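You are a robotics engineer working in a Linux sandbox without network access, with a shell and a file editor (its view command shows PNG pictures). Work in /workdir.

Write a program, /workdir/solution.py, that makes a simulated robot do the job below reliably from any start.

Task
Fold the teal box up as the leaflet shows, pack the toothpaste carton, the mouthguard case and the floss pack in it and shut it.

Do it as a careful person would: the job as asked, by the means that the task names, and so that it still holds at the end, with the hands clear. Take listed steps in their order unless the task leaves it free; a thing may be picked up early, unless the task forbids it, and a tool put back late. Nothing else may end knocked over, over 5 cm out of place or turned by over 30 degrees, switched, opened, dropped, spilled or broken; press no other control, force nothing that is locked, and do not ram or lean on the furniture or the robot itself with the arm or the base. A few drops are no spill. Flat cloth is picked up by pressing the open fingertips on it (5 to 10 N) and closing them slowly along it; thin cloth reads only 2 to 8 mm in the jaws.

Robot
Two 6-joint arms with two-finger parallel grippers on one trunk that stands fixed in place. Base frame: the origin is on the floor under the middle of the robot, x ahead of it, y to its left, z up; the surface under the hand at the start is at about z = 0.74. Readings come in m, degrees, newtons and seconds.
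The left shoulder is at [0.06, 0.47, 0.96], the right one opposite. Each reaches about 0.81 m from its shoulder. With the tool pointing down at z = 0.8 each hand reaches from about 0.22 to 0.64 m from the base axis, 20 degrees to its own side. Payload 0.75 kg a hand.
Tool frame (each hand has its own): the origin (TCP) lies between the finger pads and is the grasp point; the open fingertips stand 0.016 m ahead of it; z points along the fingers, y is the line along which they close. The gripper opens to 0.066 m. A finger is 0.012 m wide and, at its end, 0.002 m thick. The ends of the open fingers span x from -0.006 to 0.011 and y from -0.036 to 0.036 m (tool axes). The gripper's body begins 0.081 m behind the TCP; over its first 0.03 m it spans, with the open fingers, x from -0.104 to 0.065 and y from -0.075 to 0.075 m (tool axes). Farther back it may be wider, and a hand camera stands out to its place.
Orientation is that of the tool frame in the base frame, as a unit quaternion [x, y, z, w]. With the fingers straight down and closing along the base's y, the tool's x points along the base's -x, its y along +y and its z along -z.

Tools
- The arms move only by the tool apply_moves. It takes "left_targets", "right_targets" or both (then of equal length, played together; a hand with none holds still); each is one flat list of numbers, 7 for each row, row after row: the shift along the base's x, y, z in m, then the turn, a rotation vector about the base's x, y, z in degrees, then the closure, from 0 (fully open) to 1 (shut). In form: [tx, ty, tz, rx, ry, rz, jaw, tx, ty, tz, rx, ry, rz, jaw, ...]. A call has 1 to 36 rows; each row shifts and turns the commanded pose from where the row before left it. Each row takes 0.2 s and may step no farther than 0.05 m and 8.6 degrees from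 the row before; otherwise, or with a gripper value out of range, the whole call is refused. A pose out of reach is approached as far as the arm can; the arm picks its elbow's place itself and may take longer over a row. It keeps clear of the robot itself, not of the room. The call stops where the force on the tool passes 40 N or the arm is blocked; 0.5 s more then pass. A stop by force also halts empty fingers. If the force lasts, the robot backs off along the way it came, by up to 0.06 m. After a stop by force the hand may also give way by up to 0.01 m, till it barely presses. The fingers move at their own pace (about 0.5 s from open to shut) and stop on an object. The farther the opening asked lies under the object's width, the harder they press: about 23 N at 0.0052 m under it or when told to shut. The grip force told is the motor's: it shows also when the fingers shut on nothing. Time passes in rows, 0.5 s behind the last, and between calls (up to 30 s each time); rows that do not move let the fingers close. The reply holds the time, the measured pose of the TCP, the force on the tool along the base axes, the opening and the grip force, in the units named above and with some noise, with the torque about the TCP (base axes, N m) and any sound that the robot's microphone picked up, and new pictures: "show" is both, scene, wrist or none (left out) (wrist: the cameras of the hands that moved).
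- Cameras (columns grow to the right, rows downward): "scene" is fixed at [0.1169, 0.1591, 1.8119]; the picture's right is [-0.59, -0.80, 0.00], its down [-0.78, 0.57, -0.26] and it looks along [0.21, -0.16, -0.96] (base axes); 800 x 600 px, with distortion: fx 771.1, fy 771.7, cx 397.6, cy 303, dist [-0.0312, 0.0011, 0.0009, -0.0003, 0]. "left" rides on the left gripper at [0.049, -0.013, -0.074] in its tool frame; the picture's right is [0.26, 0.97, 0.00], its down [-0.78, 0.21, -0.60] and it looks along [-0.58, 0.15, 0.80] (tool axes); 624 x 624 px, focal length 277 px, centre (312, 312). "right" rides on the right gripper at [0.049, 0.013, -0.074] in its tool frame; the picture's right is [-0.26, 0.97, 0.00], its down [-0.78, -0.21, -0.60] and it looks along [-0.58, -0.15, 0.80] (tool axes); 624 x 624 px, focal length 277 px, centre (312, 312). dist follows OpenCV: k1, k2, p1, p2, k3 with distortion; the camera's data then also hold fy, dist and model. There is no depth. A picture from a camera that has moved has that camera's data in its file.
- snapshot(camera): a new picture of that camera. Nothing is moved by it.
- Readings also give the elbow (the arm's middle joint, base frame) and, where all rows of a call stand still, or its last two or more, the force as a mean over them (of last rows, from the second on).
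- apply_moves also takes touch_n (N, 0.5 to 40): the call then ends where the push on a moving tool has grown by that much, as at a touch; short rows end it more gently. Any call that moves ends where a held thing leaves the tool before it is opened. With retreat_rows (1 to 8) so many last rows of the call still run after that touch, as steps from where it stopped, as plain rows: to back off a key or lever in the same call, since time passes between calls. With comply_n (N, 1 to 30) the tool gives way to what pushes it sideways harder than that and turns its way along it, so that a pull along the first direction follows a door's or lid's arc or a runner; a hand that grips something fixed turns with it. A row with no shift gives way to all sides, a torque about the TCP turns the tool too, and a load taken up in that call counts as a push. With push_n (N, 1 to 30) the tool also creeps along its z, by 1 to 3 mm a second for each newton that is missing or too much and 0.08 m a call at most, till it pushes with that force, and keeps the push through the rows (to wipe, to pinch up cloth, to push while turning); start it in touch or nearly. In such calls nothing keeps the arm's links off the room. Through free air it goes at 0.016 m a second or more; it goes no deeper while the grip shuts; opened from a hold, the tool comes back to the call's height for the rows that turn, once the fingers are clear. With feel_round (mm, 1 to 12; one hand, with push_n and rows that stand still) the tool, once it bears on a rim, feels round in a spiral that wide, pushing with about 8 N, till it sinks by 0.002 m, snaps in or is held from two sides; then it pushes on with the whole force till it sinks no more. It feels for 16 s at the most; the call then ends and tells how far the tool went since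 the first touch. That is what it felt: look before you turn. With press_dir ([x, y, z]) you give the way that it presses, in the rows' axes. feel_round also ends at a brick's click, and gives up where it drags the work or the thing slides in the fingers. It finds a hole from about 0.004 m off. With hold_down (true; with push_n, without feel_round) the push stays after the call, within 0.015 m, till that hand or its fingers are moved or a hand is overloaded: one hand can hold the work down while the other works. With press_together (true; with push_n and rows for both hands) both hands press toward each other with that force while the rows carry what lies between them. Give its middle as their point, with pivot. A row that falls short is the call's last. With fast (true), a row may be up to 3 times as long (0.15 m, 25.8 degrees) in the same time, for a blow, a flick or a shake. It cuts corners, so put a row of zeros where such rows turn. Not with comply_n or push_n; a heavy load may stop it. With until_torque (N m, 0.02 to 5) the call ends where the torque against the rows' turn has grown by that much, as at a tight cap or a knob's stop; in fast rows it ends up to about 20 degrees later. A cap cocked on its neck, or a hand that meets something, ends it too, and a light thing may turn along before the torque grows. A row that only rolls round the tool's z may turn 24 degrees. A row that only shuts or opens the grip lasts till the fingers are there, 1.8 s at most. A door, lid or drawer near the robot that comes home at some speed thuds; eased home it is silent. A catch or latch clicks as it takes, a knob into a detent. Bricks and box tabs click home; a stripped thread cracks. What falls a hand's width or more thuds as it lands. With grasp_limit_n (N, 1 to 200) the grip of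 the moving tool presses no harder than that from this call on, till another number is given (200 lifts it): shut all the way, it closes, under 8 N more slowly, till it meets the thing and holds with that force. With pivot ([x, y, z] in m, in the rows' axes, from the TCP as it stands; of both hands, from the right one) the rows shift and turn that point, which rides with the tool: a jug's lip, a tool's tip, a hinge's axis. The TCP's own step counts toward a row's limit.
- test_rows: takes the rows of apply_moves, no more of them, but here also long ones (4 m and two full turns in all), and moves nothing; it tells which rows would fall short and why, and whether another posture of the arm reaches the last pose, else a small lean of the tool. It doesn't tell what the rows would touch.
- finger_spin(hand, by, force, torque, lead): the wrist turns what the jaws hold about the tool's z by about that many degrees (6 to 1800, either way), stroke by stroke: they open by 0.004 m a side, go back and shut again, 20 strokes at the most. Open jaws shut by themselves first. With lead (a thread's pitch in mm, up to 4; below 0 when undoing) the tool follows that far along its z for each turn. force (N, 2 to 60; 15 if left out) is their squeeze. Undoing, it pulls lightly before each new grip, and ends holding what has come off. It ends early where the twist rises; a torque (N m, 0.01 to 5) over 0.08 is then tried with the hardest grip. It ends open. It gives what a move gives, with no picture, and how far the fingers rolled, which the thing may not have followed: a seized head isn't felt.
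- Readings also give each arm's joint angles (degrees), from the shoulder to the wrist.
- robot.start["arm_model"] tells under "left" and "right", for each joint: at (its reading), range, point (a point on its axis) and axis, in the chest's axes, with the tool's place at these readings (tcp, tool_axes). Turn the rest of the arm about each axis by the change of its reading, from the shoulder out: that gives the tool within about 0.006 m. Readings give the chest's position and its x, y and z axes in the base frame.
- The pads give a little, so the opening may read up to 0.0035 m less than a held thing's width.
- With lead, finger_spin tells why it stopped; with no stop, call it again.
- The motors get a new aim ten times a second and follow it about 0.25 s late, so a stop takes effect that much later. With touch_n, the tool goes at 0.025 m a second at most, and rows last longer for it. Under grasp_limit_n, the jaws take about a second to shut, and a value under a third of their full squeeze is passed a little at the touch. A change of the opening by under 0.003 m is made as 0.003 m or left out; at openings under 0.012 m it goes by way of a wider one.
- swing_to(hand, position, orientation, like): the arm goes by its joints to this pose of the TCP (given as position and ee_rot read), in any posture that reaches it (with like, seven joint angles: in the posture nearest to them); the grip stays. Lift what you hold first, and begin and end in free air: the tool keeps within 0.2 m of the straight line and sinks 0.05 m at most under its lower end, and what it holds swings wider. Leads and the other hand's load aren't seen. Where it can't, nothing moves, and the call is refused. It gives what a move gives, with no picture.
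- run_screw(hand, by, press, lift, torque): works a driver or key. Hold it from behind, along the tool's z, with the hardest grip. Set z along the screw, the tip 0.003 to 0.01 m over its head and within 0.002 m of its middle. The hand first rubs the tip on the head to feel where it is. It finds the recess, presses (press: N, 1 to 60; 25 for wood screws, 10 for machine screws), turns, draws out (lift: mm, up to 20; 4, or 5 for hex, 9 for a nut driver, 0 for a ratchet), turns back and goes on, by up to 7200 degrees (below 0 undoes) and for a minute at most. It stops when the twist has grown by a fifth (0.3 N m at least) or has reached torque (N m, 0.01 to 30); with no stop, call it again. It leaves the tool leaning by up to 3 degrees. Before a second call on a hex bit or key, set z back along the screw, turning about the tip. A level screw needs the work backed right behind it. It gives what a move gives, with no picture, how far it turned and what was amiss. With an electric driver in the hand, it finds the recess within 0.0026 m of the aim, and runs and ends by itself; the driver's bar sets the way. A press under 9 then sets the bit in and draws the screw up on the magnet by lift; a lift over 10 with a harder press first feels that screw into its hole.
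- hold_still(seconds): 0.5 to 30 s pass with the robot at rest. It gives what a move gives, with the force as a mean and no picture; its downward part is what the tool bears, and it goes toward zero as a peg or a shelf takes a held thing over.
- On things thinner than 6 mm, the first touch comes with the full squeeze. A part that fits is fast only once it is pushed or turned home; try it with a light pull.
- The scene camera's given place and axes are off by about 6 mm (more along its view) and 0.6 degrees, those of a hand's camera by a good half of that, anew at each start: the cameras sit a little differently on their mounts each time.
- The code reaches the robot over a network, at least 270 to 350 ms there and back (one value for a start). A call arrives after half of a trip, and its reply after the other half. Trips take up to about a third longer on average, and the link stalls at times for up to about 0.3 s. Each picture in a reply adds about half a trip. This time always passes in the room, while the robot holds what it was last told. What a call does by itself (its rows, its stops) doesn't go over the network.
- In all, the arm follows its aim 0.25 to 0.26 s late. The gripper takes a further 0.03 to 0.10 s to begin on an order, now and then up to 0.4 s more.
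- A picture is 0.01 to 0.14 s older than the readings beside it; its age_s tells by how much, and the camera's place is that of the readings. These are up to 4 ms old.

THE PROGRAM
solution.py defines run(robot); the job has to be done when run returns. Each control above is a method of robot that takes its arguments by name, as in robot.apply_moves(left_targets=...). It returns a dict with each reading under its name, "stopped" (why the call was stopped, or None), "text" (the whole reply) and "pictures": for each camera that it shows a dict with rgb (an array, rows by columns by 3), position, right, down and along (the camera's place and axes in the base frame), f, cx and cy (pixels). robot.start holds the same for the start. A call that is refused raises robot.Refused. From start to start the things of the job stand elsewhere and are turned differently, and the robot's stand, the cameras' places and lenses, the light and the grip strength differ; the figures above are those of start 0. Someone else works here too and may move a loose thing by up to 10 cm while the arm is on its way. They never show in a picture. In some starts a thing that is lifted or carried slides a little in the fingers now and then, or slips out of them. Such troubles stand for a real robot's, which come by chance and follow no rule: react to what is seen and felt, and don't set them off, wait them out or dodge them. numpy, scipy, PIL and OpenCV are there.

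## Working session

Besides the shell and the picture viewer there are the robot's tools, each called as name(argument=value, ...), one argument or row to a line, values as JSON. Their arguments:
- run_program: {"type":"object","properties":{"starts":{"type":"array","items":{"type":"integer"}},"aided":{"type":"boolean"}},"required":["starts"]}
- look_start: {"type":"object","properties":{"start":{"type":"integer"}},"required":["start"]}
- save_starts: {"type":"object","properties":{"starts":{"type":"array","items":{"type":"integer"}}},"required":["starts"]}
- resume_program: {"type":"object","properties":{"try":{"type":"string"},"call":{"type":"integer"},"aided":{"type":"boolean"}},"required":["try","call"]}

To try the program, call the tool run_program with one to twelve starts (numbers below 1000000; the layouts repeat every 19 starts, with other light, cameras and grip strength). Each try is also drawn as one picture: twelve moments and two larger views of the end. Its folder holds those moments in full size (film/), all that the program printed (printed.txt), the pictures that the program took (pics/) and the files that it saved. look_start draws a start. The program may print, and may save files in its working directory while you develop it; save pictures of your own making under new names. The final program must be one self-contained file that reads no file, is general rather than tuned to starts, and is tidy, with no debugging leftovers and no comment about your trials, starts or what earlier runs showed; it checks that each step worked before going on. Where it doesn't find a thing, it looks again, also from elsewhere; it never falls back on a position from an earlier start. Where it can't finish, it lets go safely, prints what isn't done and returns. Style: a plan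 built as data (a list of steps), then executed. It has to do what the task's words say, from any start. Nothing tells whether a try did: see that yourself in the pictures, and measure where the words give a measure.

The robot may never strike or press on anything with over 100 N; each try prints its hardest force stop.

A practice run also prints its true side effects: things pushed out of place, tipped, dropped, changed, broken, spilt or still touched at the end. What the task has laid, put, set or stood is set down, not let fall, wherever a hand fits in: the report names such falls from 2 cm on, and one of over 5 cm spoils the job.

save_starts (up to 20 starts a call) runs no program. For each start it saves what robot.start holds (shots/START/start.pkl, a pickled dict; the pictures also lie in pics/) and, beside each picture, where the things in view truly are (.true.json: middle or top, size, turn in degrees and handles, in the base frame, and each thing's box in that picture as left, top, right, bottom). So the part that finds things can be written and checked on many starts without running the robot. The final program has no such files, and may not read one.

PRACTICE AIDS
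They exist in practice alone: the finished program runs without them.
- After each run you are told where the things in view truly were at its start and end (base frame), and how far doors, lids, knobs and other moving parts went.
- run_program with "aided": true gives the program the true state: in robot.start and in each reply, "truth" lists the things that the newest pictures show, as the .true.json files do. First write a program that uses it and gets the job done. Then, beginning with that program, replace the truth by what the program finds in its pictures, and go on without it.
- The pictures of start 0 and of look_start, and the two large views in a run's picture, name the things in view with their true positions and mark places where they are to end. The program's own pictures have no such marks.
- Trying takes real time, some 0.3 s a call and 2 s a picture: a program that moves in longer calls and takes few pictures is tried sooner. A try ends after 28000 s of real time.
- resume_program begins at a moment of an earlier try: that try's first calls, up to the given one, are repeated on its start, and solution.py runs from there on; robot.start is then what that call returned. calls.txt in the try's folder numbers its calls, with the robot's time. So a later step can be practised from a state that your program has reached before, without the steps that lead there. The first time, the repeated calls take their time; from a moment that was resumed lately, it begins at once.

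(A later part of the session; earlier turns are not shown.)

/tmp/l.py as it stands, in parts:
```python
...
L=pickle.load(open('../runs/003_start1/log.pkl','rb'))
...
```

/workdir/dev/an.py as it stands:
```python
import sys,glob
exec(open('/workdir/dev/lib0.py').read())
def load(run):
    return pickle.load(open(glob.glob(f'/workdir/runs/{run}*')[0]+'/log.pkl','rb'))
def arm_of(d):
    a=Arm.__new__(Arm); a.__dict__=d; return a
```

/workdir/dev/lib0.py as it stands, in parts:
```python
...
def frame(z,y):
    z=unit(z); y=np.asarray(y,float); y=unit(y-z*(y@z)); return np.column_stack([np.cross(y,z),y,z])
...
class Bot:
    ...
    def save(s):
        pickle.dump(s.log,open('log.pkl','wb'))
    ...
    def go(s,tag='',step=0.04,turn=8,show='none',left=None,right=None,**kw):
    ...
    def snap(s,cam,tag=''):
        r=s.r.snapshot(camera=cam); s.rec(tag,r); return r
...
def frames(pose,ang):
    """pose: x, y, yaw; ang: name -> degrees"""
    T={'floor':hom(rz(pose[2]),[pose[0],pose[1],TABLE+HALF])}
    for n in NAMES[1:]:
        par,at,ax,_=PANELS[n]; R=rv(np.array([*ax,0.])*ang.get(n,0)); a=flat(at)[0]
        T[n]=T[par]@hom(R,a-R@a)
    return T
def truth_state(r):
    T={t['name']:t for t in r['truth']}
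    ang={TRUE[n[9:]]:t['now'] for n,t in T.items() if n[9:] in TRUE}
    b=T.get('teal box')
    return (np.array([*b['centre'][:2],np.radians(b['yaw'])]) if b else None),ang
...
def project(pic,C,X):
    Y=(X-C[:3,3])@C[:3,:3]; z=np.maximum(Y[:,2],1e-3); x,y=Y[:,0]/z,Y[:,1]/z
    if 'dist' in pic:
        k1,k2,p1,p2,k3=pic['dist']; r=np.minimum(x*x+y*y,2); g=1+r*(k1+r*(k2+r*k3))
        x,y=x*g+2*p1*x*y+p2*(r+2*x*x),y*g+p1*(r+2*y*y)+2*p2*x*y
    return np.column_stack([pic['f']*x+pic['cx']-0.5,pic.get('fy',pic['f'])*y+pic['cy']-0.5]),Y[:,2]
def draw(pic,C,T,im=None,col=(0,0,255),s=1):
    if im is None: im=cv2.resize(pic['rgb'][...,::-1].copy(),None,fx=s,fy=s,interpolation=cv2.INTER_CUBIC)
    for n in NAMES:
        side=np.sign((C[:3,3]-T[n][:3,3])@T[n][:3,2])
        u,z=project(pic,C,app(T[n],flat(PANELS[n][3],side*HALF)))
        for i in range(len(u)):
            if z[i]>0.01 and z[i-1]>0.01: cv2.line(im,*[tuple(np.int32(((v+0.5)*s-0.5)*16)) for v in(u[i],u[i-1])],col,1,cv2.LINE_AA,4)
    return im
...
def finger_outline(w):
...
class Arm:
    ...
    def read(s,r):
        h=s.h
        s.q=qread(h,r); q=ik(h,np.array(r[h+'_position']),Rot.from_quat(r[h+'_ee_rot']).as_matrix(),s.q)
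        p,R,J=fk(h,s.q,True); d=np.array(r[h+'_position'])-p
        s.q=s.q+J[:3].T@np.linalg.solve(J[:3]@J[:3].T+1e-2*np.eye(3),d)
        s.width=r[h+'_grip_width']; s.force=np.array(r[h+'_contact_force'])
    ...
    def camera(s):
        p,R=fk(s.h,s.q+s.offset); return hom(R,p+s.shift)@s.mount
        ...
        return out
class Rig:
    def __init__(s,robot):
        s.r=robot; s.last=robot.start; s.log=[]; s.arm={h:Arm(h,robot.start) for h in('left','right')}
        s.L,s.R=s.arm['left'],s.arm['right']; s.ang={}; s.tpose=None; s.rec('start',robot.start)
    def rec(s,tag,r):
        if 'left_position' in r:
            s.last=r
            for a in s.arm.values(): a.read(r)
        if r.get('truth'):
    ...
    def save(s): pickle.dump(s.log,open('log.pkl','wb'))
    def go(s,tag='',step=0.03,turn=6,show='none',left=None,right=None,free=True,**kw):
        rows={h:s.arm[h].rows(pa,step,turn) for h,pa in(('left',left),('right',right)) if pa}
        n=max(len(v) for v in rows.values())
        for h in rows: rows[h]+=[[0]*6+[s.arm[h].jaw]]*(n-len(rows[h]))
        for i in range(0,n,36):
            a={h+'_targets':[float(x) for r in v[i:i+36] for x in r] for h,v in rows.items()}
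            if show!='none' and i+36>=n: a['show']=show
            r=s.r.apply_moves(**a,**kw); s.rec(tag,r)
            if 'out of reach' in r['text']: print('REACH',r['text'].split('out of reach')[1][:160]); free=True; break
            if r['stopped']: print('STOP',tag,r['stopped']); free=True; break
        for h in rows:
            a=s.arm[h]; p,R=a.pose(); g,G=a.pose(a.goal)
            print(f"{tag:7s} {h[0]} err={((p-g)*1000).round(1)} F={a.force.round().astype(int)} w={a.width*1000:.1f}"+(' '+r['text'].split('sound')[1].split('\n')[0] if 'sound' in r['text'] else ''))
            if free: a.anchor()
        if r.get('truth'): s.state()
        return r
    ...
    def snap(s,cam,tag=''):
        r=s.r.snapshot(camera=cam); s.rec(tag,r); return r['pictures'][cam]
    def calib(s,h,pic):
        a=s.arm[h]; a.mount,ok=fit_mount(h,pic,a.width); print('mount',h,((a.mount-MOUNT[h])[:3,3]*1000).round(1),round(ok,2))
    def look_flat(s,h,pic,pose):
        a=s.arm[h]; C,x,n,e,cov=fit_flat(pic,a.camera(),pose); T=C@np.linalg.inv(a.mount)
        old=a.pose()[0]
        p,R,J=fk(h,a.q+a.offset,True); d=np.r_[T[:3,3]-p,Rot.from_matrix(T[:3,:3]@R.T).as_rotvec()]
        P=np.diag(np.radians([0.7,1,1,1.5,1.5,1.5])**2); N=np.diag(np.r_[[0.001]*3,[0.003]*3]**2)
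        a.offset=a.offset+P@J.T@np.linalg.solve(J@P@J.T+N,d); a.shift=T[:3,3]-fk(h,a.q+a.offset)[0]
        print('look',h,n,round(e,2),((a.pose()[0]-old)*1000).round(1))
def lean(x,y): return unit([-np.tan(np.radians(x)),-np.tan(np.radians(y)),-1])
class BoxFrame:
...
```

View /workdir/v/a.png

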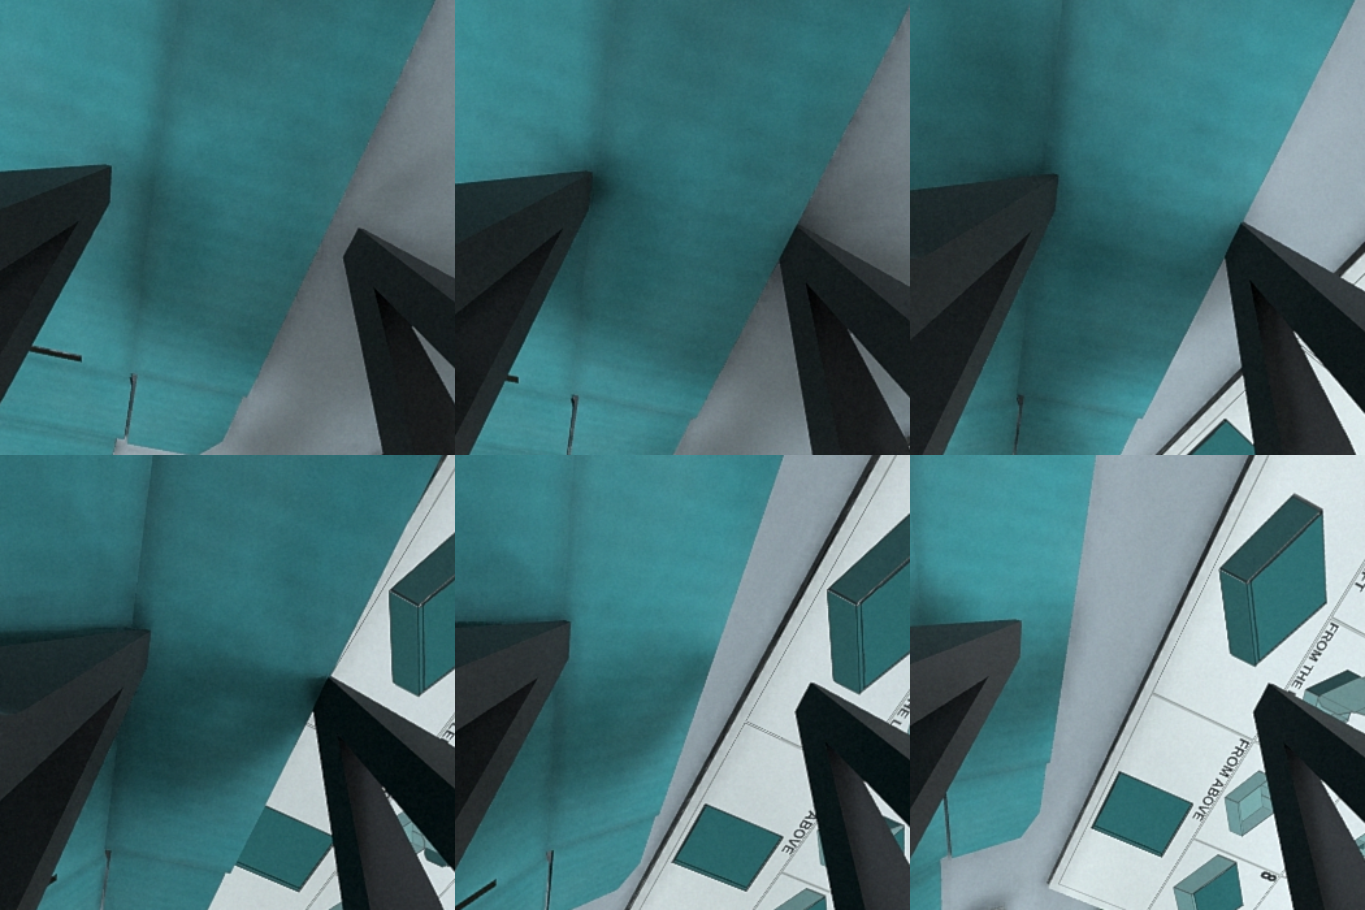

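```bash
cd /workdir/dev; cat > p8.py <<'E'
def run(robot):
    b=Rig(robot)
    try:
        for h in('left','right'): b.calib(h,robot.start['pictures'][h])
        Y=20; lim,jaw,t0,t1,dz=10,1,-3,50,-5
        pose=b.tpose; B=BoxFrame(pose)
        def at(x,z,tilt,w=66,j=None):
            R=frame(lean(-tilt,0),[1,0,0]); return B(np.array([x,Y,z])+w/2*R[:,1],R,j)
        r=b.go('over',left=[at(78,60,t0,j=0)],show='wrist')
        b.look_flat('left',r['pictures']['left'],pose)
        r=b.go('near',left=[at(78,15,t0)],step=0.015,show='wrist')
        b.look_flat('left',r['pictures']['left'],pose)
        b.go('press',left=[at(78,dz,t0)],step=0.004,free=False)
        b.go('pinch',left=[at(78,dz,t0,61,jaw)],free=False,grasp_limit_n=lim)
        b.go(f'tilt',left=[at(82,dz,t,54) for t in np.linspace(t0,t1,8)[1:]],turn=8,free=False,show='wrist')
        robot.hold_still(seconds=25)
        b.go('open',left=[at(82,dz,t1,66,0)],free=False,show='wrist')
        b.go('up',left=[at(78,60,t1,66,0)],free=False,show='both')
        B=BoxFrame(b.tpose)
        def cl(th,r=36,j=None,dx=0,dz=0,psi=15):
            t,p=np.radians([th,psi]); u=np.array([np.cos(t),0,np.sin(t)]); R=frame(-(np.cos(p)*u+np.sin(p)*np.array([0,1,0])),[np.sin(t),0,-np.cos(t)])
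            return B(np.array([86.5+dx,Y,1.5+dz])+r*u,R,j)
        b.go('out',left=[cl(65,0,dx=28,dz=60)])
        b.go('down',left=[cl(65,0,dx=28,dz=19)],step=0.015)
        b.go('in',left=[cl(65,0,dx=16,dz=18)],step=0.01,show='wrist')
        b.go('close',left=[cl(65,j=1)],step=0.005,show='wrist',grasp_limit_n=200,free=False)
        cur=65
        for th in(90,110,125,140):
            b.go(f'to{th}',left=[cl(t) for t in np.linspace(cur,th,6)[1:]],free=False,show='wrist')
            cur=th-30
            b.go('open',left=[cl(th,j=0)]*2+[cl(th-15),cl(cur)],free=False,show='wrist')
            if th<140: b.go('close',left=[cl(cur,j=1)],free=False)
        b.go('up',left=[cl(cur,100)],show='both')
    finally:
        b.save()
E
cat lib0.py p8.py > ../solution.py
```

```text
(no output)
```

run_program(
  starts=[17],
  aided=true,
)

```text
start 17: the program ran to its end; ended at 80 s after 24 calls; force stops 0; side effects: none; picture: runs/011_start17/film.png
truly, at the start (base frame, m): teal box middle [0.3, 0.05, 0.741], turned 7.0 degrees; toothpaste carton middle [0.227, -0.228, 0.753], turned 95.0 degrees; teal box inside top [0.3, 0.051, 0.743], turned 7.0 degrees; mouthguard case middle [0.385, -0.273, 0.752], turned -102.0 degrees; floss pack middle [0.417, -0.183, 0.75], turned -33.0 degrees; teal box right side middle [0.412, 0.064, 0.741], turned to -0.0 degrees (shut 90.0, open 0.0); teal box front wall middle [0.313, -0.053, 0.741], turned to -0.0 degrees (shut 90.0, open 0.0); teal box right front ear middle [0.425, -0.038, 0.741], turned to -0.0 degrees (shut 90.0, open 0.0); teal box back wall middle [0.287, 0.152, 0.741], turned to -0.0 degrees (shut 90.0, open 0.0); teal box right back ear middle [0.399, 0.166, 0.741], turned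 to 0.0 degrees (shut 90.0, open 0.0); teal box wall top middle [0.317, -0.082, 0.741], turned to -0.0 degrees (shut 90.0, open 0.0); teal box left side middle [0.188, 0.035, 0.741], turned to -0.0 degrees (shut 90.0, open 0.0); teal box inner wall middle [0.321, -0.112, 0.741], turned to -0.0 degrees (shut 90.0, open 0.0); teal box left front ear middle [0.201, -0.066, 0.741], turned to -0.0 degrees (shut 90.0, open 0.0); teal box left back ear middle [0.175, 0.137, 0.741], turned to 0.0 degrees (shut 90.0, open 0.0); teal box lid middle [0.275, 0.249, 0.741], turned to 0.0 degrees (shut 90.0, open 0.0)
truly, at the end (base frame, m): teal box middle [0.257, 0.043, 0.742], turned 4.0 degrees; toothpaste carton middle [0.227, -0.228, 0.753], turned 95.0 degrees; teal box inside top [0.257, 0.044, 0.743], turned 4.0 degrees; mouthguard case middle [0.385, -0.273, 0.752], turned -102.0 degrees; floss pack middle [0.417, -0.183, 0.75], turned -33.0 degrees; teal box right side middle [0.369, 0.051, 0.747], turned to 11.9 degrees (shut 90.0, open 0.0); teal box right back ear middle [0.362, 0.153, 0.747], turned to 0.5 degrees (shut 90.0, open 0.0); teal box back wall middle [0.25, 0.146, 0.742], turned to 0.0 degrees (shut 90.0, open 0.0); teal box right front ear middle [0.377, -0.052, 0.747], turned to 0.1 degrees (shut 90.0, open 0.0); teal box front wall middle [0.265, -0.06, 0.742], turned to 0.2 degrees (shut 90.0, open 0.0); teal box wall top middle [0.267, -0.09, 0.742], turned to 0.0 degrees (shut 90.0, open 0.0); teal box right lid wing middle [0.344, 0.254, 0.742], turned to 0.6 degrees (shut 90.0, open 0.0); teal box lid middle [0.243, 0.243, 0.742], turned to -0.0 degrees (shut 90.0, open 0.0); teal box inner wall middle [0.269, -0.12, 0.742], turned to 0.0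 degrees (shut 90.0, open 0.0); leaflet middle [0.631, -0.005, 0.873], turned -101.0 degrees; teal box lid flap middle [0.236, 0.336, 0.741], turned to 0.0 degrees (shut 90.0, open 0.0)
truly, parts that move: teal box right side turns from 90 (shut) to 0 (open) degrees: -0 at the start, -0 to 11.9 on the way, 11.9 at the end; teal box front wall turns from 90 (shut) to 0 (open) degrees: -0 at the start, -0 to 0.6 on the way, 0.2 at the end; teal box right front ear turns from 90 (shut) to 0 (open) degrees: -0 at the start, -0 to 0.1 on the way, 0.1 at the end; teal box back wall turns from 90 (shut) to 0 (open) degrees: -0 at the start, -0 to 0.6 on the way, 0 at the end; teal box right back ear turns from 90 (shut) to 0 (open) degrees: 0 at the start, 0 to 0.5 on the way, 0.5 at the end; teal box wall top turns from 90 (shut) to 0 (open) degrees: -0 at the start, -0 to -0 on the way, 0 at the end; teal box left side turns from 90 (shut) to 0 (open) degrees: -0 at the start, -0 to 0.1 on the way, 0.1 at the end; teal box inner wall turns from 90 (shut) to 0 (open) degrees: -0 at the start, -0 to -0 on the way, 0 at the end
mount left [-2.   1.   3.8] 0.99
mount right [ 1.2  2.5 -1.7] 1.0
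over    l err=[ 0.1 -0.3 -0.1] F=[-8  8  3] w=66.0
       0.3 0.05 0.741 7.0 0 {}
look left 112 0.11 [-2.  -2.4  1.1]
near    l err=[ 0.6  0.5 -0.3] F=[-11  12   3] w=66.0
       0.3 0.05 0.741 7.0 0 {}
look left 107 0.11 [ 0.2 -0.4  0.6]
press   l err=[ 1.4 -1.4  8.9] F=[-9 12 14] w=64.8
       0.3 0.05 0.741 7.0 0 {}
pinch   l err=[ 4.6 -2.7  9.5] F=[ 12 -10   4] w=53.7
       0.301 0.049 0.742 7.0 0 {'far': 1}
tilt    l err=[ 0.1 -0.6 -1.3] F=[ 2 -1  4] w=20.6
       0.299 0.049 0.742 7.0 0 {'far': 10}
open    l err=[ 5.9 -2.3  9. ] F=[-2  6  4] w=64.6
       0.293 0.045 0.745 6.0 3 {'far': 3}
up      l err=[-0.2 -0.6 -4.6] F=[  7 -10  -8] w=66.0
       0.291 0.045 0.742 6.0 0 {'far': 9}
out     l err=[-0.6  0.3 -1.1] F=[-14  11   2] w=66.0
       0.291 0.045 0.742 6.0 0 {'far': 9}
down    l err=[ 1.1 -0.8 -0.1] F=[-14  11   4] w=66.0
       0.291 0.045 0.742 6.0 0 {'far': 9}
in      l err=[-0.6  0.8 -2.4] F=[ 16 -13  -7] w=66.0
       0.287 0.045 0.742 5.0 0 {'far': 10}
close   l err=[-2.   0.1 -0.3] F=[10 -7 -8] w=0.0
       0.258 0.044 0.742 4.0 0 {'far': 12}
to90    l err=[-2.  -0.6  0.7] F=[ 11 -11  -6] w=0.0
       0.258 0.044 0.742 4.0 0 {'far': 12}
open    l err=[-0.6  0.5  2.8] F=[-15  11   4] w=66.0
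       0.258 0.044 0.742 4.0 0 {'far': 12}
close   l err=[-0.  -0.1  3.5] F=[-13  10   4] w=0.0
       0.258 0.044 0.742 4.0 0 {'far': 12}
to110   l err=[-0.9  0.   1.2] F=[  7 -12  -7] w=0.0
       0.258 0.044 0.742 4.0 0 {'far': 12}
open    l err=[-1.1 -0.1  2.7] F=[-11  10   3] w=66.0
       0.258 0.044 0.742 4.0 0 {'far': 12}
close   l err=[-1.1 -0.7  2.8] F=[-12  10   3] w=0.0
       0.258 0.044 0.742 4.0 0 {'far': 12}
to125   l err=[-1.6  0.7  1.6] F=[ 2 -1  3] w=0.0
       0.258 0.044 0.742 4.0 0 {'far': 12}
open    l err=[-1.1  0.5  2.4] F=[-9  9  3] w=66.0
       0.258 0.044 0.742 4.0 0 {'far': 12}
close   l err=[-1.   0.2  2.1] F=[-8 10  3] w=0.0
       0.258 0.044 0.742 4.0 0 {'far': 12}
to140   l err=[-0.9  0.3  2.2] F=[ 2 -2  4] w=0.0
       0.258 0.044 0.742 4.0 0 {'far': 12}
open    l err=[-0.4  0.6  1.3] F=[-1  0 -8] w=66.0
       0.257 0.043 0.742 4.0 0 {'far': 12}
up      l err=[0.1 0.5 0.4] F=[  7 -10  -6] w=66.0
       0.257 0.043 0.742 4.0 0 {'far': 12}
```

```bash
cd /workdir/dev; sed -i 's/^            print(f"{tag:7s} {h\[0\]} err/            if s.loud: print(f"{tag:7s} {h[0]} err/; s/^        if r.get(.truth.): s.state()/        if r.get("truth") and s.loud: s.state()/; s/^class Rig:/class Rig:\n    loud=True/; s/^        print(.look.,h,n/        if s.loud: print("look",h,n/' arm.py; cat base0.py kin.py model.py fit0.py arm.py > lib0.py
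cat > p7.py <<'E'
def run(robot):
    b=Rig(robot); b.loud=False
    try:
        for h in('left','right'): b.calib(h,robot.start['pictures'][h])
        Y=20; J=lambda w:1-w/66
        for t0,dz,w0,w1 in[(-2.5,-6,58,58),(-2.5,-6,58,54),(-2.5,-12,58,58),(-2.5,-12,58,54),(-2.5,-12,55,55),(-1.5,-12,58,58),(-1.5,-12,55,55),(-1.5,-6,56,56),(-4,-12,58,54),(-4,-6,58,54),(-0.5,-12,56,56)]:
            pose=b.tpose; B=BoxFrame(pose); t1=24
            def at(x,z,tilt,w=66,j=None):
                R=frame(lean(-tilt,0),[1,0,0]); return B(np.array([x,Y,z])+w/2*R[:,1],R,j)
            def say(): return f" | {b.ang['far']:.0f} w={b.L.width*1000:.1f} f={b.last['left_finger_force']} Fz={b.L.force[2]:.0f}"
            r=b.go('over',left=[at(76,40,t0,j=0)],show='wrist')
            b.look_flat('left',r['pictures']['left'],pose)
            r=b.go('near',left=[at(76,15,t0)],step=0.015,show='wrist')
            b.look_flat('left',r['pictures']['left'],pose)
            b.go('press',left=[at(76,dz,t0)],step=0.004,free=False); s=f'{t0} {dz} {w0} {w1}'+say()
            b.go('pinch',left=[at(76,dz,t0,66,J(w0))],free=False,show='wrist'); s+=say()
            b.go(f'tilt',left=[at(79,dz,t,60,J(w0 if t<5 else w1)) for t in np.linspace(t0,t1,5)[1:]],turn=8,free=False,show='wrist'); s+=say()
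            robot.hold_still(seconds=3); b.go('wait',left=[at(79,dz,t1,60)],free=False,show='wrist'); s+=say()
            b.go('open',left=[at(79,dz,t1,60,0)]*2+[at(76,40,t1,66,0)],show='wrist'); print(s,b.ang['far'])
    finally:
        b.save()
E
cat lib0.py p7.py > ../solution.py
```

```text
(no output)
```

run_program(
  starts=[17],
  aided=true,
)

```text
start 17: the program ran to its end; ended at 193 s after 88 calls; force stops 2, the hardest at 40 N; side effects: none; picture: runs/012_start17/film.png
truly, at the start (base frame, m): teal box middle [0.3, 0.05, 0.741], turned 7.0 degrees; toothpaste carton middle [0.227, -0.228, 0.753], turned 95.0 degrees; teal box inside top [0.3, 0.051, 0.743], turned 7.0 degrees; mouthguard case middle [0.385, -0.273, 0.752], turned -102.0 degrees; floss pack middle [0.417, -0.183, 0.75], turned -33.0 degrees; teal box right side middle [0.412, 0.064, 0.741], turned to -0.0 degrees (shut 90.0, open 0.0); teal box front wall middle [0.313, -0.053, 0.741], turned to -0.0 degrees (shut 90.0, open 0.0); teal box right front ear middle [0.425, -0.038, 0.741], turned to -0.0 degrees (shut 90.0, open 0.0); teal box back wall middle [0.287, 0.152, 0.741], turned to -0.0 degrees (shut 90.0, open 0.0); teal box right back ear middle [0.399, 0.166, 0.741], turned to 0.0 degrees (shut 90.0, open 0.0); teal box wall top middle [0.317, -0.082, 0.741], turned to -0.0 degrees (shut 90.0, open 0.0); teal box left side middle [0.188, 0.035, 0.741], turned to -0.0 degrees (shut 90.0, open 0.0); teal box inner wall middle [0.321, -0.112, 0.741], turned to -0.0 degrees (shut 90.0, open 0.0); teal box left front ear middle [0.201, -0.066, 0.741], turned to -0.0 degrees (shut 90.0, open 0.0); teal box left back ear middle [0.175,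 0.137, 0.741], turned to 0.0 degrees (shut 90.0, open 0.0); teal box lid middle [0.275, 0.249, 0.741], turned to 0.0 degrees (shut 90.0, open 0.0)
truly, at the end (base frame, m): teal box middle [0.302, 0.013, 0.742], turned 6.0 degrees; toothpaste carton middle [0.227, -0.228, 0.753], turned 95.0 degrees; teal box inside top [0.302, 0.015, 0.743], turned 6.0 degrees; mouthguard case middle [0.385, -0.273, 0.752], turned -102.0 degrees; floss pack middle [0.421, -0.187, 0.75], turned -38.0 degrees; teal box right side middle [0.415, 0.026, 0.744], turned to 5.8 degrees (shut 90.0, open 0.0); teal box right back ear middle [0.403, 0.127, 0.744], turned to 0.1 degrees (shut 90.0, open 0.0); teal box right front ear middle [0.426, -0.076, 0.744], turned to 0.1 degrees (shut 90.0, open 0.0); teal box back wall middle [0.291, 0.116, 0.742], turned to 0.0 degrees (shut 90.0, open 0.0); teal box front wall middle [0.314, -0.09, 0.742], turned to 0.0 degrees (shut 90.0, open 0.0); teal box wall top middle [0.317, -0.119, 0.742], turned to -0.0 degrees (shut 90.0, open 0.0); teal box right lid wing middle [0.381, 0.228, 0.742], turned to 0.2 degrees (shut 90.0, open 0.0); teal box inner wall middle [0.321, -0.149, 0.742], turned to -0.0 degrees (shut 90.0, open 0.0); teal box lid middle [0.28, 0.213, 0.742], turned to -0.0 degrees (shut 90.0, open 0.0); teal box left side middle [0.19, 0.0, 0.742], turned to 0.0 degrees (shut 90.0, open 0.0); leaflet middle [0.631, -0.005, 0.873], turned -101.0 degrees
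truly, parts that move: teal box right side turns from 90 (shut) to 0 (open) degrees: -0 at the start, -0 to 7.2 on the way, 5.8 at the end; teal box front wall turns from 90 (shut) to 0 (open) degrees: -0 at the start, -0 to 0.1 on the way, 0 at the end; teal box right front ear turns from 90 (shut) to 0 (open) degrees: -0 at the start, -0 to 0.1 on the way, 0.1 at the end; teal box back wall turns from 90 (shut) to 0 (open) degrees: -0 at the start, -0 to 0.3 on the way, 0 at the end; teal box right back ear turns from 90 (shut) to 0 (open) degrees: 0 at the start, 0 to 0.1 on the way, 0.1 at the end; teal box wall top turns from 90 (shut) to 0 (open) degrees: -0 at the start, -0 to -0 on the way, -0 at the end; teal box left side turns from 90 (shut) to 0 (open) degrees: -0 at the start, -0 to -0 on the way, 0 at the end; teal box inner wall turns from 90 (shut) to 0 (open) degrees: -0 at the start, -0 to -0 on the way, -0 at the end
mount left [-2.   1.   3.8] 0.99
mount right [ 1.2  2.5 -1.7] 1.0
-2.5 -6 58 58 | 0 w=66.0 f=0.1 Fz=15 | 0 w=61.9 f=8.6 Fz=15 | 0 w=57.5 f=0.1 Fz=4 | 0 w=57.5 f=0.1 Fz=2 0.0
-2.5 -6 58 54 | 0 w=66.0 f=0.6 Fz=19 | 0 w=60.9 f=6.8 Fz=20 | 0 w=53.6 f=0.1 Fz=5 | 0 w=53.6 f=0.1 Fz=1 0.1
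-2.5 -12 58 58 | 0 w=66.0 f=0.6 Fz=26 | 0 w=60.9 f=6.2 Fz=24 | 0 w=57.3 f=0.0 Fz=10 | 0 w=57.1 f=0.1 Fz=7 0.0
STOP press stopped in row 8 (left hand): the force on the tool passed its limit at 40 N (the readings are from after the stop); the commanded pose is now the measured one
-2.5 -12 58 54 | 0 w=64.9 f=0.0 Fz=2 | 0 w=59.0 f=1.7 Fz=20 | 0 w=53.9 f=0.1 Fz=2 | 0 w=53.9 f=0.1 Fz=1 0.1
STOP press stopped in row 8 (left hand): the force on the tool passed its limit at 40 N (the readings are from after the stop); the commanded pose is now the measured one
-2.5 -12 55 55 | 0 w=65.3 f=0.0 Fz=2 | 0 w=56.6 f=2.8 Fz=20 | 0 w=55.1 f=0.1 Fz=5 | 0 w=55.1 f=0.2 Fz=2 0.2
-1.5 -12 58 58 | 0 w=66.0 f=0.0 Fz=26 | 1 w=62.9 f=10.3 Fz=24 | 1 w=57.5 f=0.0 Fz=8 | 1 w=57.3 f=0.1 Fz=7 1.3
-1.5 -12 55 55 | 1 w=66.0 f=0.9 Fz=20 | 2 w=59.3 f=9.6 Fz=18 | 5 w=54.4 f=0.0 Fz=5 | 5 w=54.6 f=0.1 Fz=6 5.0
-1.5 -6 56 56 | 4 w=65.6 f=0.5 Fz=8 | 5 w=57.0 f=3.0 Fz=7 | 7 w=55.6 f=0.0 Fz=-6 | 7 w=55.8 f=0.1 Fz=-4 7.2
-4 -12 58 54 | 1 w=64.9 f=0.2 Fz=15 | 1 w=57.5 f=0.0 Fz=15 | 4 w=53.6 f=0.1 Fz=-2 | 4 w=53.7 f=0.1 Fz=-2 4.3
-4 -6 58 54 | 4 w=64.3 f=0.1 Fz=16 | 4 w=58.1 f=0.0 Fz=13 | 7 w=53.4 f=0.1 Fz=-1 | 7 w=53.6 f=0.0 Fz=-2 6.7
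-0.5 -12 56 56 | 7 w=66.0 f=0.7 Fz=12 | 7 w=58.3 f=5.6 Fz=10 | 6 w=55.4 f=0.1 Fz=-1 | 6 w=55.6 f=0.1 Fz=-2 5.8
```

```bash
cd /workdir/dev; cat > p8.py <<'E'
def run(robot):
    b=Rig(robot); b.loud=False
    def say(t): print(t,f"{b.ang['far']:.0f} w={b.L.width*1000:.1f} f={b.last['left_finger_force']} F={b.L.force.round()}",b.tpose.round(3))
    try:
        for h in('left','right'): b.calib(h,robot.start['pictures'][h])
        Y=20; t0,t1,dz=-2,50,-8
        for k in range(3):
            pose=b.tpose; B=BoxFrame(pose)
            def at(x,z,tilt,w=66,j=None):
                R=frame(lean(-tilt,0),[1,0,0]); return B(np.array([x,Y,z])+w/2*R[:,1],R,j)
            r=b.go('over',left=[at(76,60,t0,j=0)],show='wrist')
            if k==0: b.look_flat('left',r['pictures']['left'],pose)
            r=b.go('near',left=[at(76,15,t0)],step=0.015,show='wrist')
            if k==0: b.look_flat('left',r['pictures']['left'],pose)
            b.go('press',left=[at(76,dz,t0)],step=0.004,free=False)
            b.go('pinch',left=[at(76,dz,t0,66,1-58/66)],free=False,grasp_limit_n=11); say('pinch')
            b.go(f'tilt',left=[at(80,dz,t,56,1) for t in np.linspace(t0,t1,8)[1:]],turn=8,free=False,show='wrist'); say('tilt')
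            robot.hold_still(seconds=25); b.snap('left'); say('held')
            b.go('open',left=[at(82,dz,t1,66,0)]*2+[at(78,60,t1,66,0)],show='both'); say('open')
            if b.ang['far']>15: break
        B=BoxFrame(b.tpose)
        def cl(th,r=36,j=None,dx=0,dz=0,psi=15):
            t,p=np.radians([th,psi]); u=np.array([np.cos(t),0,np.sin(t)]); R=frame(-(np.cos(p)*u+np.sin(p)*np.array([0,1,0])),[np.sin(t),0,-np.cos(t)])
            return B(np.array([86.5+dx,Y,1.5+dz])+r*u,R,j)
        b.go('out',left=[cl(65,0,dx=28,dz=60)])
        b.go('down',left=[cl(65,0,dx=28,dz=17)],step=0.015)
        b.go('in',left=[cl(65,0,dx=16,dz=16)],step=0.01,show='wrist'); say('in')
        b.go('close',left=[cl(65,0,1,16,16)]+[cl(65,30,j=1)],step=0.005,show='wrist',grasp_limit_n=200,free=False); say('close')
        cur=65
        for th in(90,110,125,140):
            b.go(f'to{th}',left=[cl(t,30) for t in np.linspace(cur,th,6)[1:]],free=False,show='wrist'); say(th)
            cur=th-30
            b.go('open',left=[cl(th,30,j=0)]*2+[cl(th-15,30),cl(cur,30)],free=False,show='wrist'); say('open')
            if th<140: b.go('close',left=[cl(cur,30,j=1)],free=False)
        b.go('up',left=[cl(cur,100)],show='both'); say('up')
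    finally:
        b.save()
E
cat lib0.py p8.py > ../solution.py
```

```text
(no output)
```

run_program(
  starts=[17],
  aided=true,
)

```text
start 17: the program ran to its end; ended at 162 s after 40 calls; force stops 0; side effects: none; picture: runs/013_start17/film.png
truly, at the start (base frame, m): teal box middle [0.3, 0.05, 0.741], turned 7.0 degrees; toothpaste carton middle [0.227, -0.228, 0.753], turned 95.0 degrees; teal box inside top [0.3, 0.051, 0.743], turned 7.0 degrees; mouthguard case middle [0.385, -0.273, 0.752], turned -102.0 degrees; floss pack middle [0.417, -0.183, 0.75], turned -33.0 degrees; teal box right side middle [0.412, 0.064, 0.741], turned to -0.0 degrees (shut 90.0, open 0.0); teal box front wall middle [0.313, -0.053, 0.741], turned to -0.0 degrees (shut 90.0, open 0.0); teal box right front ear middle [0.425, -0.038, 0.741], turned to -0.0 degrees (shut 90.0, open 0.0); teal box back wall middle [0.287, 0.152, 0.741], turned to -0.0 degrees (shut 90.0, open 0.0); teal box right back ear middle [0.399, 0.166, 0.741], turned to 0.0 degrees (shut 90.0, open 0.0); teal box wall top middle [0.317, -0.082, 0.741], turned to -0.0 degrees (shut 90.0, open 0.0); teal box left side middle [0.188, 0.035, 0.741], turned to -0.0 degrees (shut 90.0, open 0.0); teal box inner wall middle [0.321, -0.112, 0.741], turned to -0.0 degrees (shut 90.0, open 0.0); teal box left front ear middle [0.201, -0.066, 0.741], turned to -0.0 degrees (shut 90.0, open 0.0); teal box left back ear middle [0.175, 0.137, 0.741], turned to 0.0 degrees (shut 90.0, open 0.0); teal box lid middle [0.275, 0.249, 0.741], turned to 0.0 degrees (shut 90.0, open 0.0)
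truly, at the end (base frame, m): teal box middle [0.259, 0.018, 0.742], turned 10.0 degrees; toothpaste carton middle [0.213, -0.235, 0.753], turned 110.0 degrees; teal box inside top [0.258, 0.02, 0.743], turned 10.0 degrees; mouthguard case middle [0.385, -0.273, 0.752], turned -102.0 degrees; floss pack middle [0.417, -0.183, 0.75], turned -33.0 degrees; teal box right side middle [0.37, 0.038, 0.745], turned to 6.8 degrees (shut 90.0, open 0.0); teal box right back ear middle [0.352, 0.139, 0.745], turned to 0.0 degrees (shut 90.0, open 0.0); teal box right front ear middle [0.387, -0.063, 0.745], turned to -0.0 degrees (shut 90.0, open 0.0); teal box back wall middle [0.241, 0.12, 0.742], turned to 0.0 degrees (shut 90.0, open 0.0); teal box front wall middle [0.276, -0.083, 0.742], turned to 0.1 degrees (shut 90.0, open 0.0); teal box wall top middle [0.282, -0.113, 0.742], turned to 0.0 degrees (shut 90.0, open 0.0); teal box right lid wing middle [0.325, 0.237, 0.742], turned to 0.0 degrees (shut 90.0, open 0.0); teal box inner wall middle [0.287, -0.142, 0.742], turned to 0.0 degrees (shut 90.0, open 0.0); teal box lid middle [0.224, 0.217, 0.742], turned to -0.0 degrees (shut 90.0, open 0.0); teal box left front ear middle [0.165, -0.102, 0.742], turned to 0.0 degrees (shut 90.0, open 0.0); leaflet middle [0.631, -0.005, 0.873], turned -101.0 degrees
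truly, parts that move: teal box right side turns from 90 (shut) to 0 (open) degrees: -0 at the start, -0 to 6.8 on the way, 6.8 at the end; teal box front wall turns from 90 (shut) to 0 (open) degrees: -0 at the start, -0 to 0.1 on the way, 0.1 at the end; teal box right front ear turns from 90 (shut) to 0 (open) degrees: -0 at the start, -0 to -0 on the way, -0 at the end; teal box back wall turns from 90 (shut) to 0 (open) degrees: -0 at the start, -0 to -0 on the way, 0 at the end; teal box right back ear turns from 90 (shut) to 0 (open) degrees: 0 at the start, 0 to 0.1 on the way, 0 at the end; teal box wall top turns from 90 (shut) to 0 (open) degrees: -0 at the start, -0 to -0 on the way, 0 at the end; teal box left side turns from 90 (shut) to 0 (open) degrees: -0 at the start, -0 to 0.1 on the way, 0.1 at the end; teal box inner wall turns from 90 (shut) to 0 (open) degrees: -0 at the start, -0 to -0 on the way, 0 at the end
mount left [-2.   1.   3.8] 0.99
mount right [ 1.2  2.5 -1.7] 1.0
pinch 0 w=62.1 f=9.0 F=[-9. 11. 19.] [0.303 0.046 0.122]
tilt 0 w=15.1 f=0.2 F=[ 2. -2.  4.] [0.311 0.047 0.14 ]
held 0 w=15.1 f=0.2 F=[ 2. -2.  4.] [0.311 0.047 0.14 ]
open 0 w=65.6 f=0.1 F=[  6. -10.  -8.] [0.304 0.041 0.14 ]
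pinch 1 w=63.1 f=10.4 F=[-0.  1. 21.] [0.307 0.038 0.14 ]
tilt 5 w=29.2 f=0.2 F=[ 3. -3.  6.] [0.31  0.037 0.14 ]
held 5 w=29.2 f=0.2 F=[ 3. -3.  6.] [0.311 0.037 0.14 ]
open 5 w=65.8 f=0.0 F=[  7. -12.  -8.] [0.301 0.033 0.14 ]
pinch 5 w=61.5 f=9.2 F=[-4.  3. 22.] [0.305 0.03  0.122]
tilt 6 w=9.4 f=0.0 F=[ 0. -4.  4.] [0.307 0.031 0.14 ]
held 6 w=9.4 f=0.0 F=[ 0. -4.  4.] [0.307 0.031 0.14 ]
open 5 w=66.0 f=0.0 F=[  7. -12.  -8.] [0.301 0.027 0.14 ]
in 5 w=66.0 f=0.3 F=[ 18. -12.  -4.] [0.3   0.027 0.14 ]
close 7 w=0.0 f=15.5 F=[ 15. -13.  -8.] [0.273 0.021 0.157]
90 7 w=0.0 f=14.6 F=[ 12. -12.  -6.] [0.273 0.021 0.157]
open 7 w=66.0 f=0.1 F=[-15.  12.   4.] [0.273 0.021 0.157]
110 7 w=0.0 f=15.2 F=[  7. -12.  -7.] [0.273 0.021 0.157]
open 7 w=66.0 f=0.1 F=[-12.  11.   2.] [0.273 0.021 0.157]
125 7 w=0.0 f=17.3 F=[ 2. -2.  5.] [0.273 0.021 0.157]
open 7 w=66.0 f=0.1 F=[-9. 10.  3.] [0.268 0.02  0.157]
140 7 w=0.0 f=17.5 F=[ 2. -2.  4.] [0.268 0.02  0.157]
open 7 w=65.5 f=0.1 F=[ 0.  1. -8.] [0.259 0.018 0.175]
up 7 w=65.5 f=0.1 F=[ 4. -6. -7.] [0.259 0.018 0.175]
```

```bash
cd /workdir; python3 - <<'E'
exec(open('/workdir/dev/an.py').read())
L=load('010'); ims=[]
for tag,r,A in L[1:]:
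    if 'left' in r.get('pictures',{}) and tag in('pinch','tilt','open'):
        pic=r['pictures']['left']; a=arm_of(A['left'])
        im=np.clip(pic['rgb'][...,::-1].astype(float)*1.8,0,255).astype('u1')
        s=3; im=cv2.resize(im,None,fx=s,fy=s,interpolation=cv2.INTER_CUBIC)
        X,_=finger_outline(a.width*1000); u=project(pic,a.mount,X)[0]
        for v in u: cv2.circle(im,tuple(np.int32((v+0.5)*s)),1,(0,0,255),-1)
        pose,ang=truth_state(r); draw(pic,a.camera(),frames(pose,ang),im,(0,255,255),s)
        ims.append(im[190*s:330*s,190*s:420*s])
cv2.imwrite('v/a.png',np.vstack([np.hstack(ims[:2]),np.hstack(ims[2:4])]))
E
```

```text
(no output)
```

View /workdir/v/a.png

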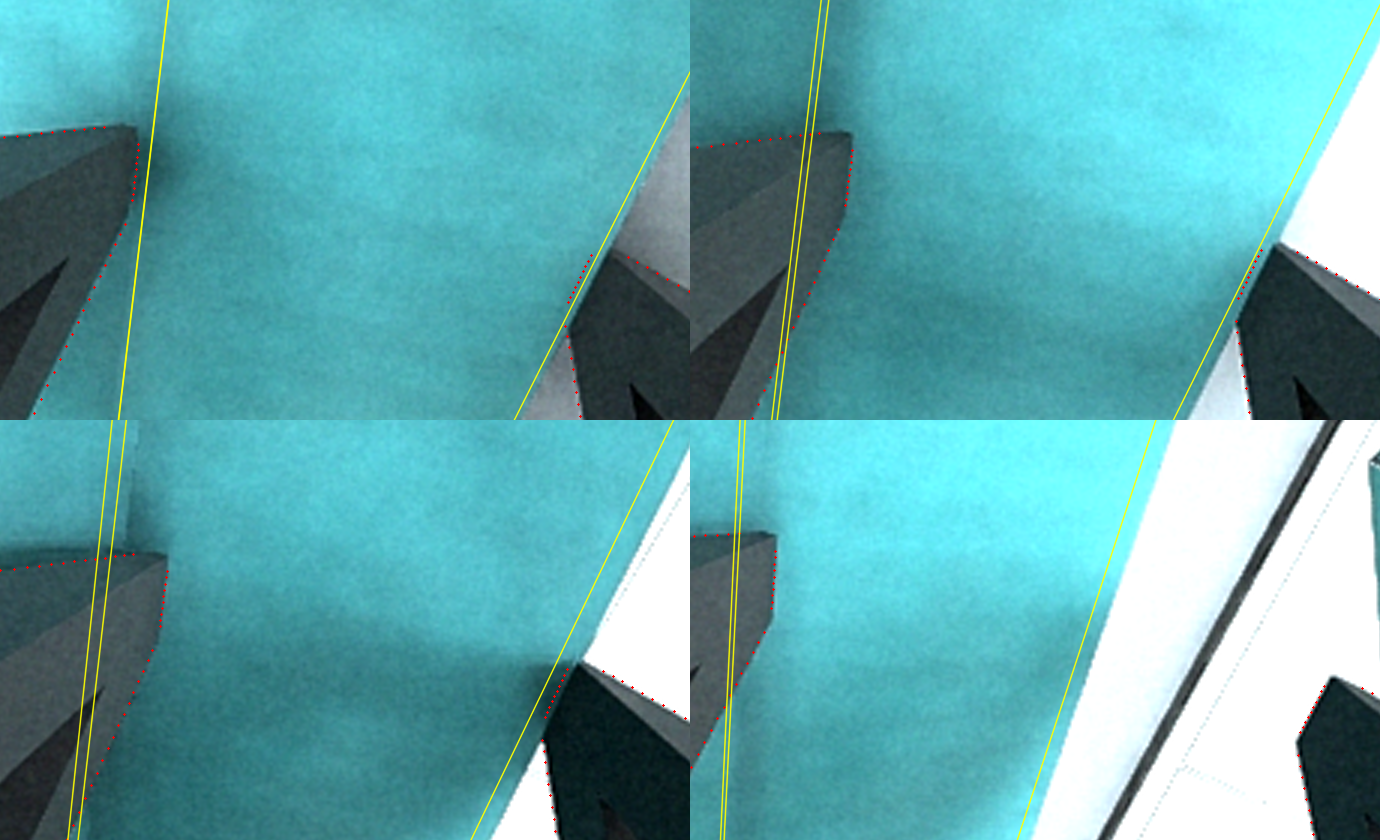

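```bash
cd /workdir/dev; cat > p7.py <<'E'
def run(robot):
    b=Rig(robot); b.loud=False
    try:
        for h in('left','right'): b.calib(h,robot.start['pictures'][h])
        Y=20; J=lambda w:1-w/66; first=True
        for t0,dz,lim,st in[(-4,-7,8,3),(-4,-7,12,3),(-4,-7,8,6),(-3,-7,16,4),(-4,-7,5,3),(-4,-7,200,4)]:
            pose=b.tpose; B=BoxFrame(pose); t1=20
            def at(x,z,tilt,w=66,j=None):
                R=frame(lean(-tilt,0),[1,0,0]); return B(np.array([x,Y,z])+w/2*R[:,1],R,j)
            def say(): return f" | {b.ang['far']:.0f} {b.L.width*1000:.1f} {b.last['left_finger_force']:.0f}"
            r=b.go('over',left=[at(77,40,t0,j=0)],show='wrist')
            if first: b.look_flat('left',r['pictures']['left'],pose)
            r=b.go('near',left=[at(77,15,t0)],step=0.015,show='wrist')
            if first: b.look_flat('left',r['pictures']['left'],pose)
            first=False
            b.go('press',left=[at(77,dz,t0)],step=0.004,free=False,show='wrist'); s=f'{t0} {dz} {lim} {st}'+say()
            b.go('pinch',left=[at(77,dz,t0,66,1)],free=False,show='wrist',grasp_limit_n=lim); s+=say()
            for t in np.arange(t0+st,t1+1,st):
                b.go(f'tilt',left=[at(77,dz,t,66)],free=False,show='wrist'); s+=say()
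                if b.L.width<0.042: break
            b.go('open',left=[at(79,dz,t,60,0)]*2+[at(76,40,t,66,0)],show='wrist'); print(s,b.ang['far'])
    finally:
        b.save()
E
cat lib0.py p7.py > ../solution.py
```

```text
(no output)
```

run_program(
  starts=[17],
  aided=true,
)

```text
start 17: the program ran to its end; ended at 121 s after 64 calls; force stops 1, the hardest at 40 N; side effects: none; picture: runs/014_start17/film.png
truly, at the start (base frame, m): teal box middle [0.3, 0.05, 0.741], turned 7.0 degrees; toothpaste carton middle [0.227, -0.228, 0.753], turned 95.0 degrees; teal box inside top [0.3, 0.051, 0.743], turned 7.0 degrees; mouthguard case middle [0.385, -0.273, 0.752], turned -102.0 degrees; floss pack middle [0.417, -0.183, 0.75], turned -33.0 degrees; teal box right side middle [0.412, 0.064, 0.741], turned to -0.0 degrees (shut 90.0, open 0.0); teal box front wall middle [0.313, -0.053, 0.741], turned to -0.0 degrees (shut 90.0, open 0.0); teal box right front ear middle [0.425, -0.038, 0.741], turned to -0.0 degrees (shut 90.0, open 0.0); teal box back wall middle [0.287, 0.152, 0.741], turned to -0.0 degrees (shut 90.0, open 0.0); teal box right back ear middle [0.399, 0.166, 0.741], turned to 0.0 degrees (shut 90.0, open 0.0); teal box wall top middle [0.317, -0.082, 0.741], turned to -0.0 degrees (shut 90.0, open 0.0); teal box left side middle [0.188, 0.035, 0.741], turned to -0.0 degrees (shut 90.0, open 0.0); teal box inner wall middle [0.321, -0.112, 0.741], turned to -0.0 degrees (shut 90.0, open 0.0); teal box left front ear middle [0.201, -0.066, 0.741], turned to -0.0 degrees (shut 90.0, open 0.0); teal box left back ear middle [0.175, 0.137, 0.741], turned to 0.0 degrees (shut 90.0, open 0.0); teal box lid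 middle [0.275, 0.249, 0.741], turned to 0.0 degrees (shut 90.0, open 0.0)
truly, at the end (base frame, m): teal box middle [0.272, 0.043, 0.742], turned 2.0 degrees; toothpaste carton middle [0.227, -0.228, 0.753], turned 95.0 degrees; teal box inside top [0.272, 0.045, 0.743], turned 2.0 degrees; mouthguard case middle [0.385, -0.273, 0.752], turned -102.0 degrees; floss pack middle [0.417, -0.183, 0.75], turned -33.0 degrees; teal box right side middle [0.384, 0.047, 0.748], turned to 15.1 degrees (shut 90.0, open 0.0); teal box right back ear middle [0.38, 0.15, 0.748], turned to -0.0 degrees (shut 90.0, open 0.0); teal box right front ear middle [0.388, -0.055, 0.748], turned to -0.0 degrees (shut 90.0, open 0.0); teal box back wall middle [0.268, 0.146, 0.742], turned to -0.0 degrees (shut 90.0, open 0.0); teal box front wall middle [0.276, -0.06, 0.742], turned to 0.0 degrees (shut 90.0, open 0.0); teal box right lid wing middle [0.366, 0.251, 0.742], turned to 0.0 degrees (shut 90.0, open 0.0); teal box wall top middle [0.277, -0.09, 0.742], turned to -0.0 degrees (shut 90.0, open 0.0); teal box inner wall middle [0.278, -0.119, 0.742], turned to -0.0 degrees (shut 90.0, open 0.0); teal box lid middle [0.264, 0.244, 0.741], turned to 0.0 degrees (shut 90.0, open 0.0); teal box left side middle [0.159, 0.039, 0.742], turned to 0.0 degrees (shut 90.0, open 0.0); leaflet middle [0.631, -0.005, 0.873], turned -101.0 degrees
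truly, parts that move: teal box right side turns from 90 (shut) to 0 (open) degrees: -0 at the start, -0 to 35.6 on the way, 15.1 at the end; teal box front wall turns from 90 (shut) to 0 (open) degrees: -0 at the start, -0 to 0.1 on the way, 0 at the end; teal box right front ear turns from 90 (shut) to 0 (open) degrees: -0 at the start, -0 to -0 on the way, -0 at the end; teal box back wall turns from 90 (shut) to 0 (open) degrees: -0 at the start, -0 to -0 on the way, -0 at the end; teal box right back ear turns from 90 (shut) to 0 (open) degrees: 0 at the start, 0 to 0 on the way, -0 at the end; teal box wall top turns from 90 (shut) to 0 (open) degrees: -0 at the start, -0 to -0 on the way, -0 at the end; teal box left side turns from 90 (shut) to 0 (open) degrees: -0 at the start, -0 to -0 on the way, 0 at the end; teal box inner wall turns from 90 (shut) to 0 (open) degrees: -0 at the start, -0 to -0 on the way, -0 at the end
mount left [-2.   1.   3.8] 0.99
mount right [ 1.2  2.5 -1.7] 1.0
-4 -7 8 3 | -0 64.3 0 | 0 50.3 7 | 3 50.3 6 | 6 50.3 6 | 9 50.3 6 | 12 50.3 6 | 15 50.3 6 | 17 50.3 6 | 20 50.3 7 | 23 50.3 6 5.4
-4 -7 12 3 | 5 63.8 0 | 5 50.3 11 | 9 49.1 10 | 11 49.1 11 | 15 49.1 11 | 18 49.1 10 | 21 49.1 11 | 24 49.0 10 | 26 48.5 10 | 30 48.5 10 9.2
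-4 -7 8 6 | 9 63.4 0 | 9 50.0 6 | 15 49.8 6 | 21 49.8 6 | 27 49.8 7 | 33 49.8 6 11.1
-3 -7 16 4 | 11 64.1 0 | 12 55.9 13 | 18 47.4 13 | 21 46.9 12 | 25 46.9 12 | 29 46.9 12 | 33 46.9 12 12.2
-4 -7 5 3 | 12 63.9 0 | 12 50.2 4 | 15 49.0 7 | 18 49.0 6 | 21 48.6 5 | 24 48.6 6 | 27 48.6 6 | 30 48.6 6 | 33 48.6 6 | 36 48.6 6 14.1
STOP press stopped in row 6 (left hand): the force on the tool passed its limit at 40 N (the readings are from after the stop); the commanded pose is now the measured one
-4 -7 200 4 | 14 64.4 0 | 18 37.7 22 | 27 29.9 22 15.1
```

```bash
cd /workdir/dev; python3 - <<'E'
s=open('p8.py').read()
s=s.replace("t0,t1,dz=-2,50,-8","t0,t1,dz=-4,48,-6").replace("at(76,","at(77,").replace("1-58/66)],free=False,grasp_limit_n=11","1)],free=False,grasp_limit_n=8").replace("at(80,dz,t,56,1)","at(84,dz,t,50,1)")
s=s.replace("b.go('open',left=[at(82,dz,t1,66,0)]*2+[at(78,60,t1,66,0)]","b.go('open',left=[at(84,dz,t1,50,0)]*2+[at(84,60,t1,50,0)]")
open('p8.py','w').write(s)
E
cat lib0.py p8.py > ../solution.py
```

```text
(no output)
```

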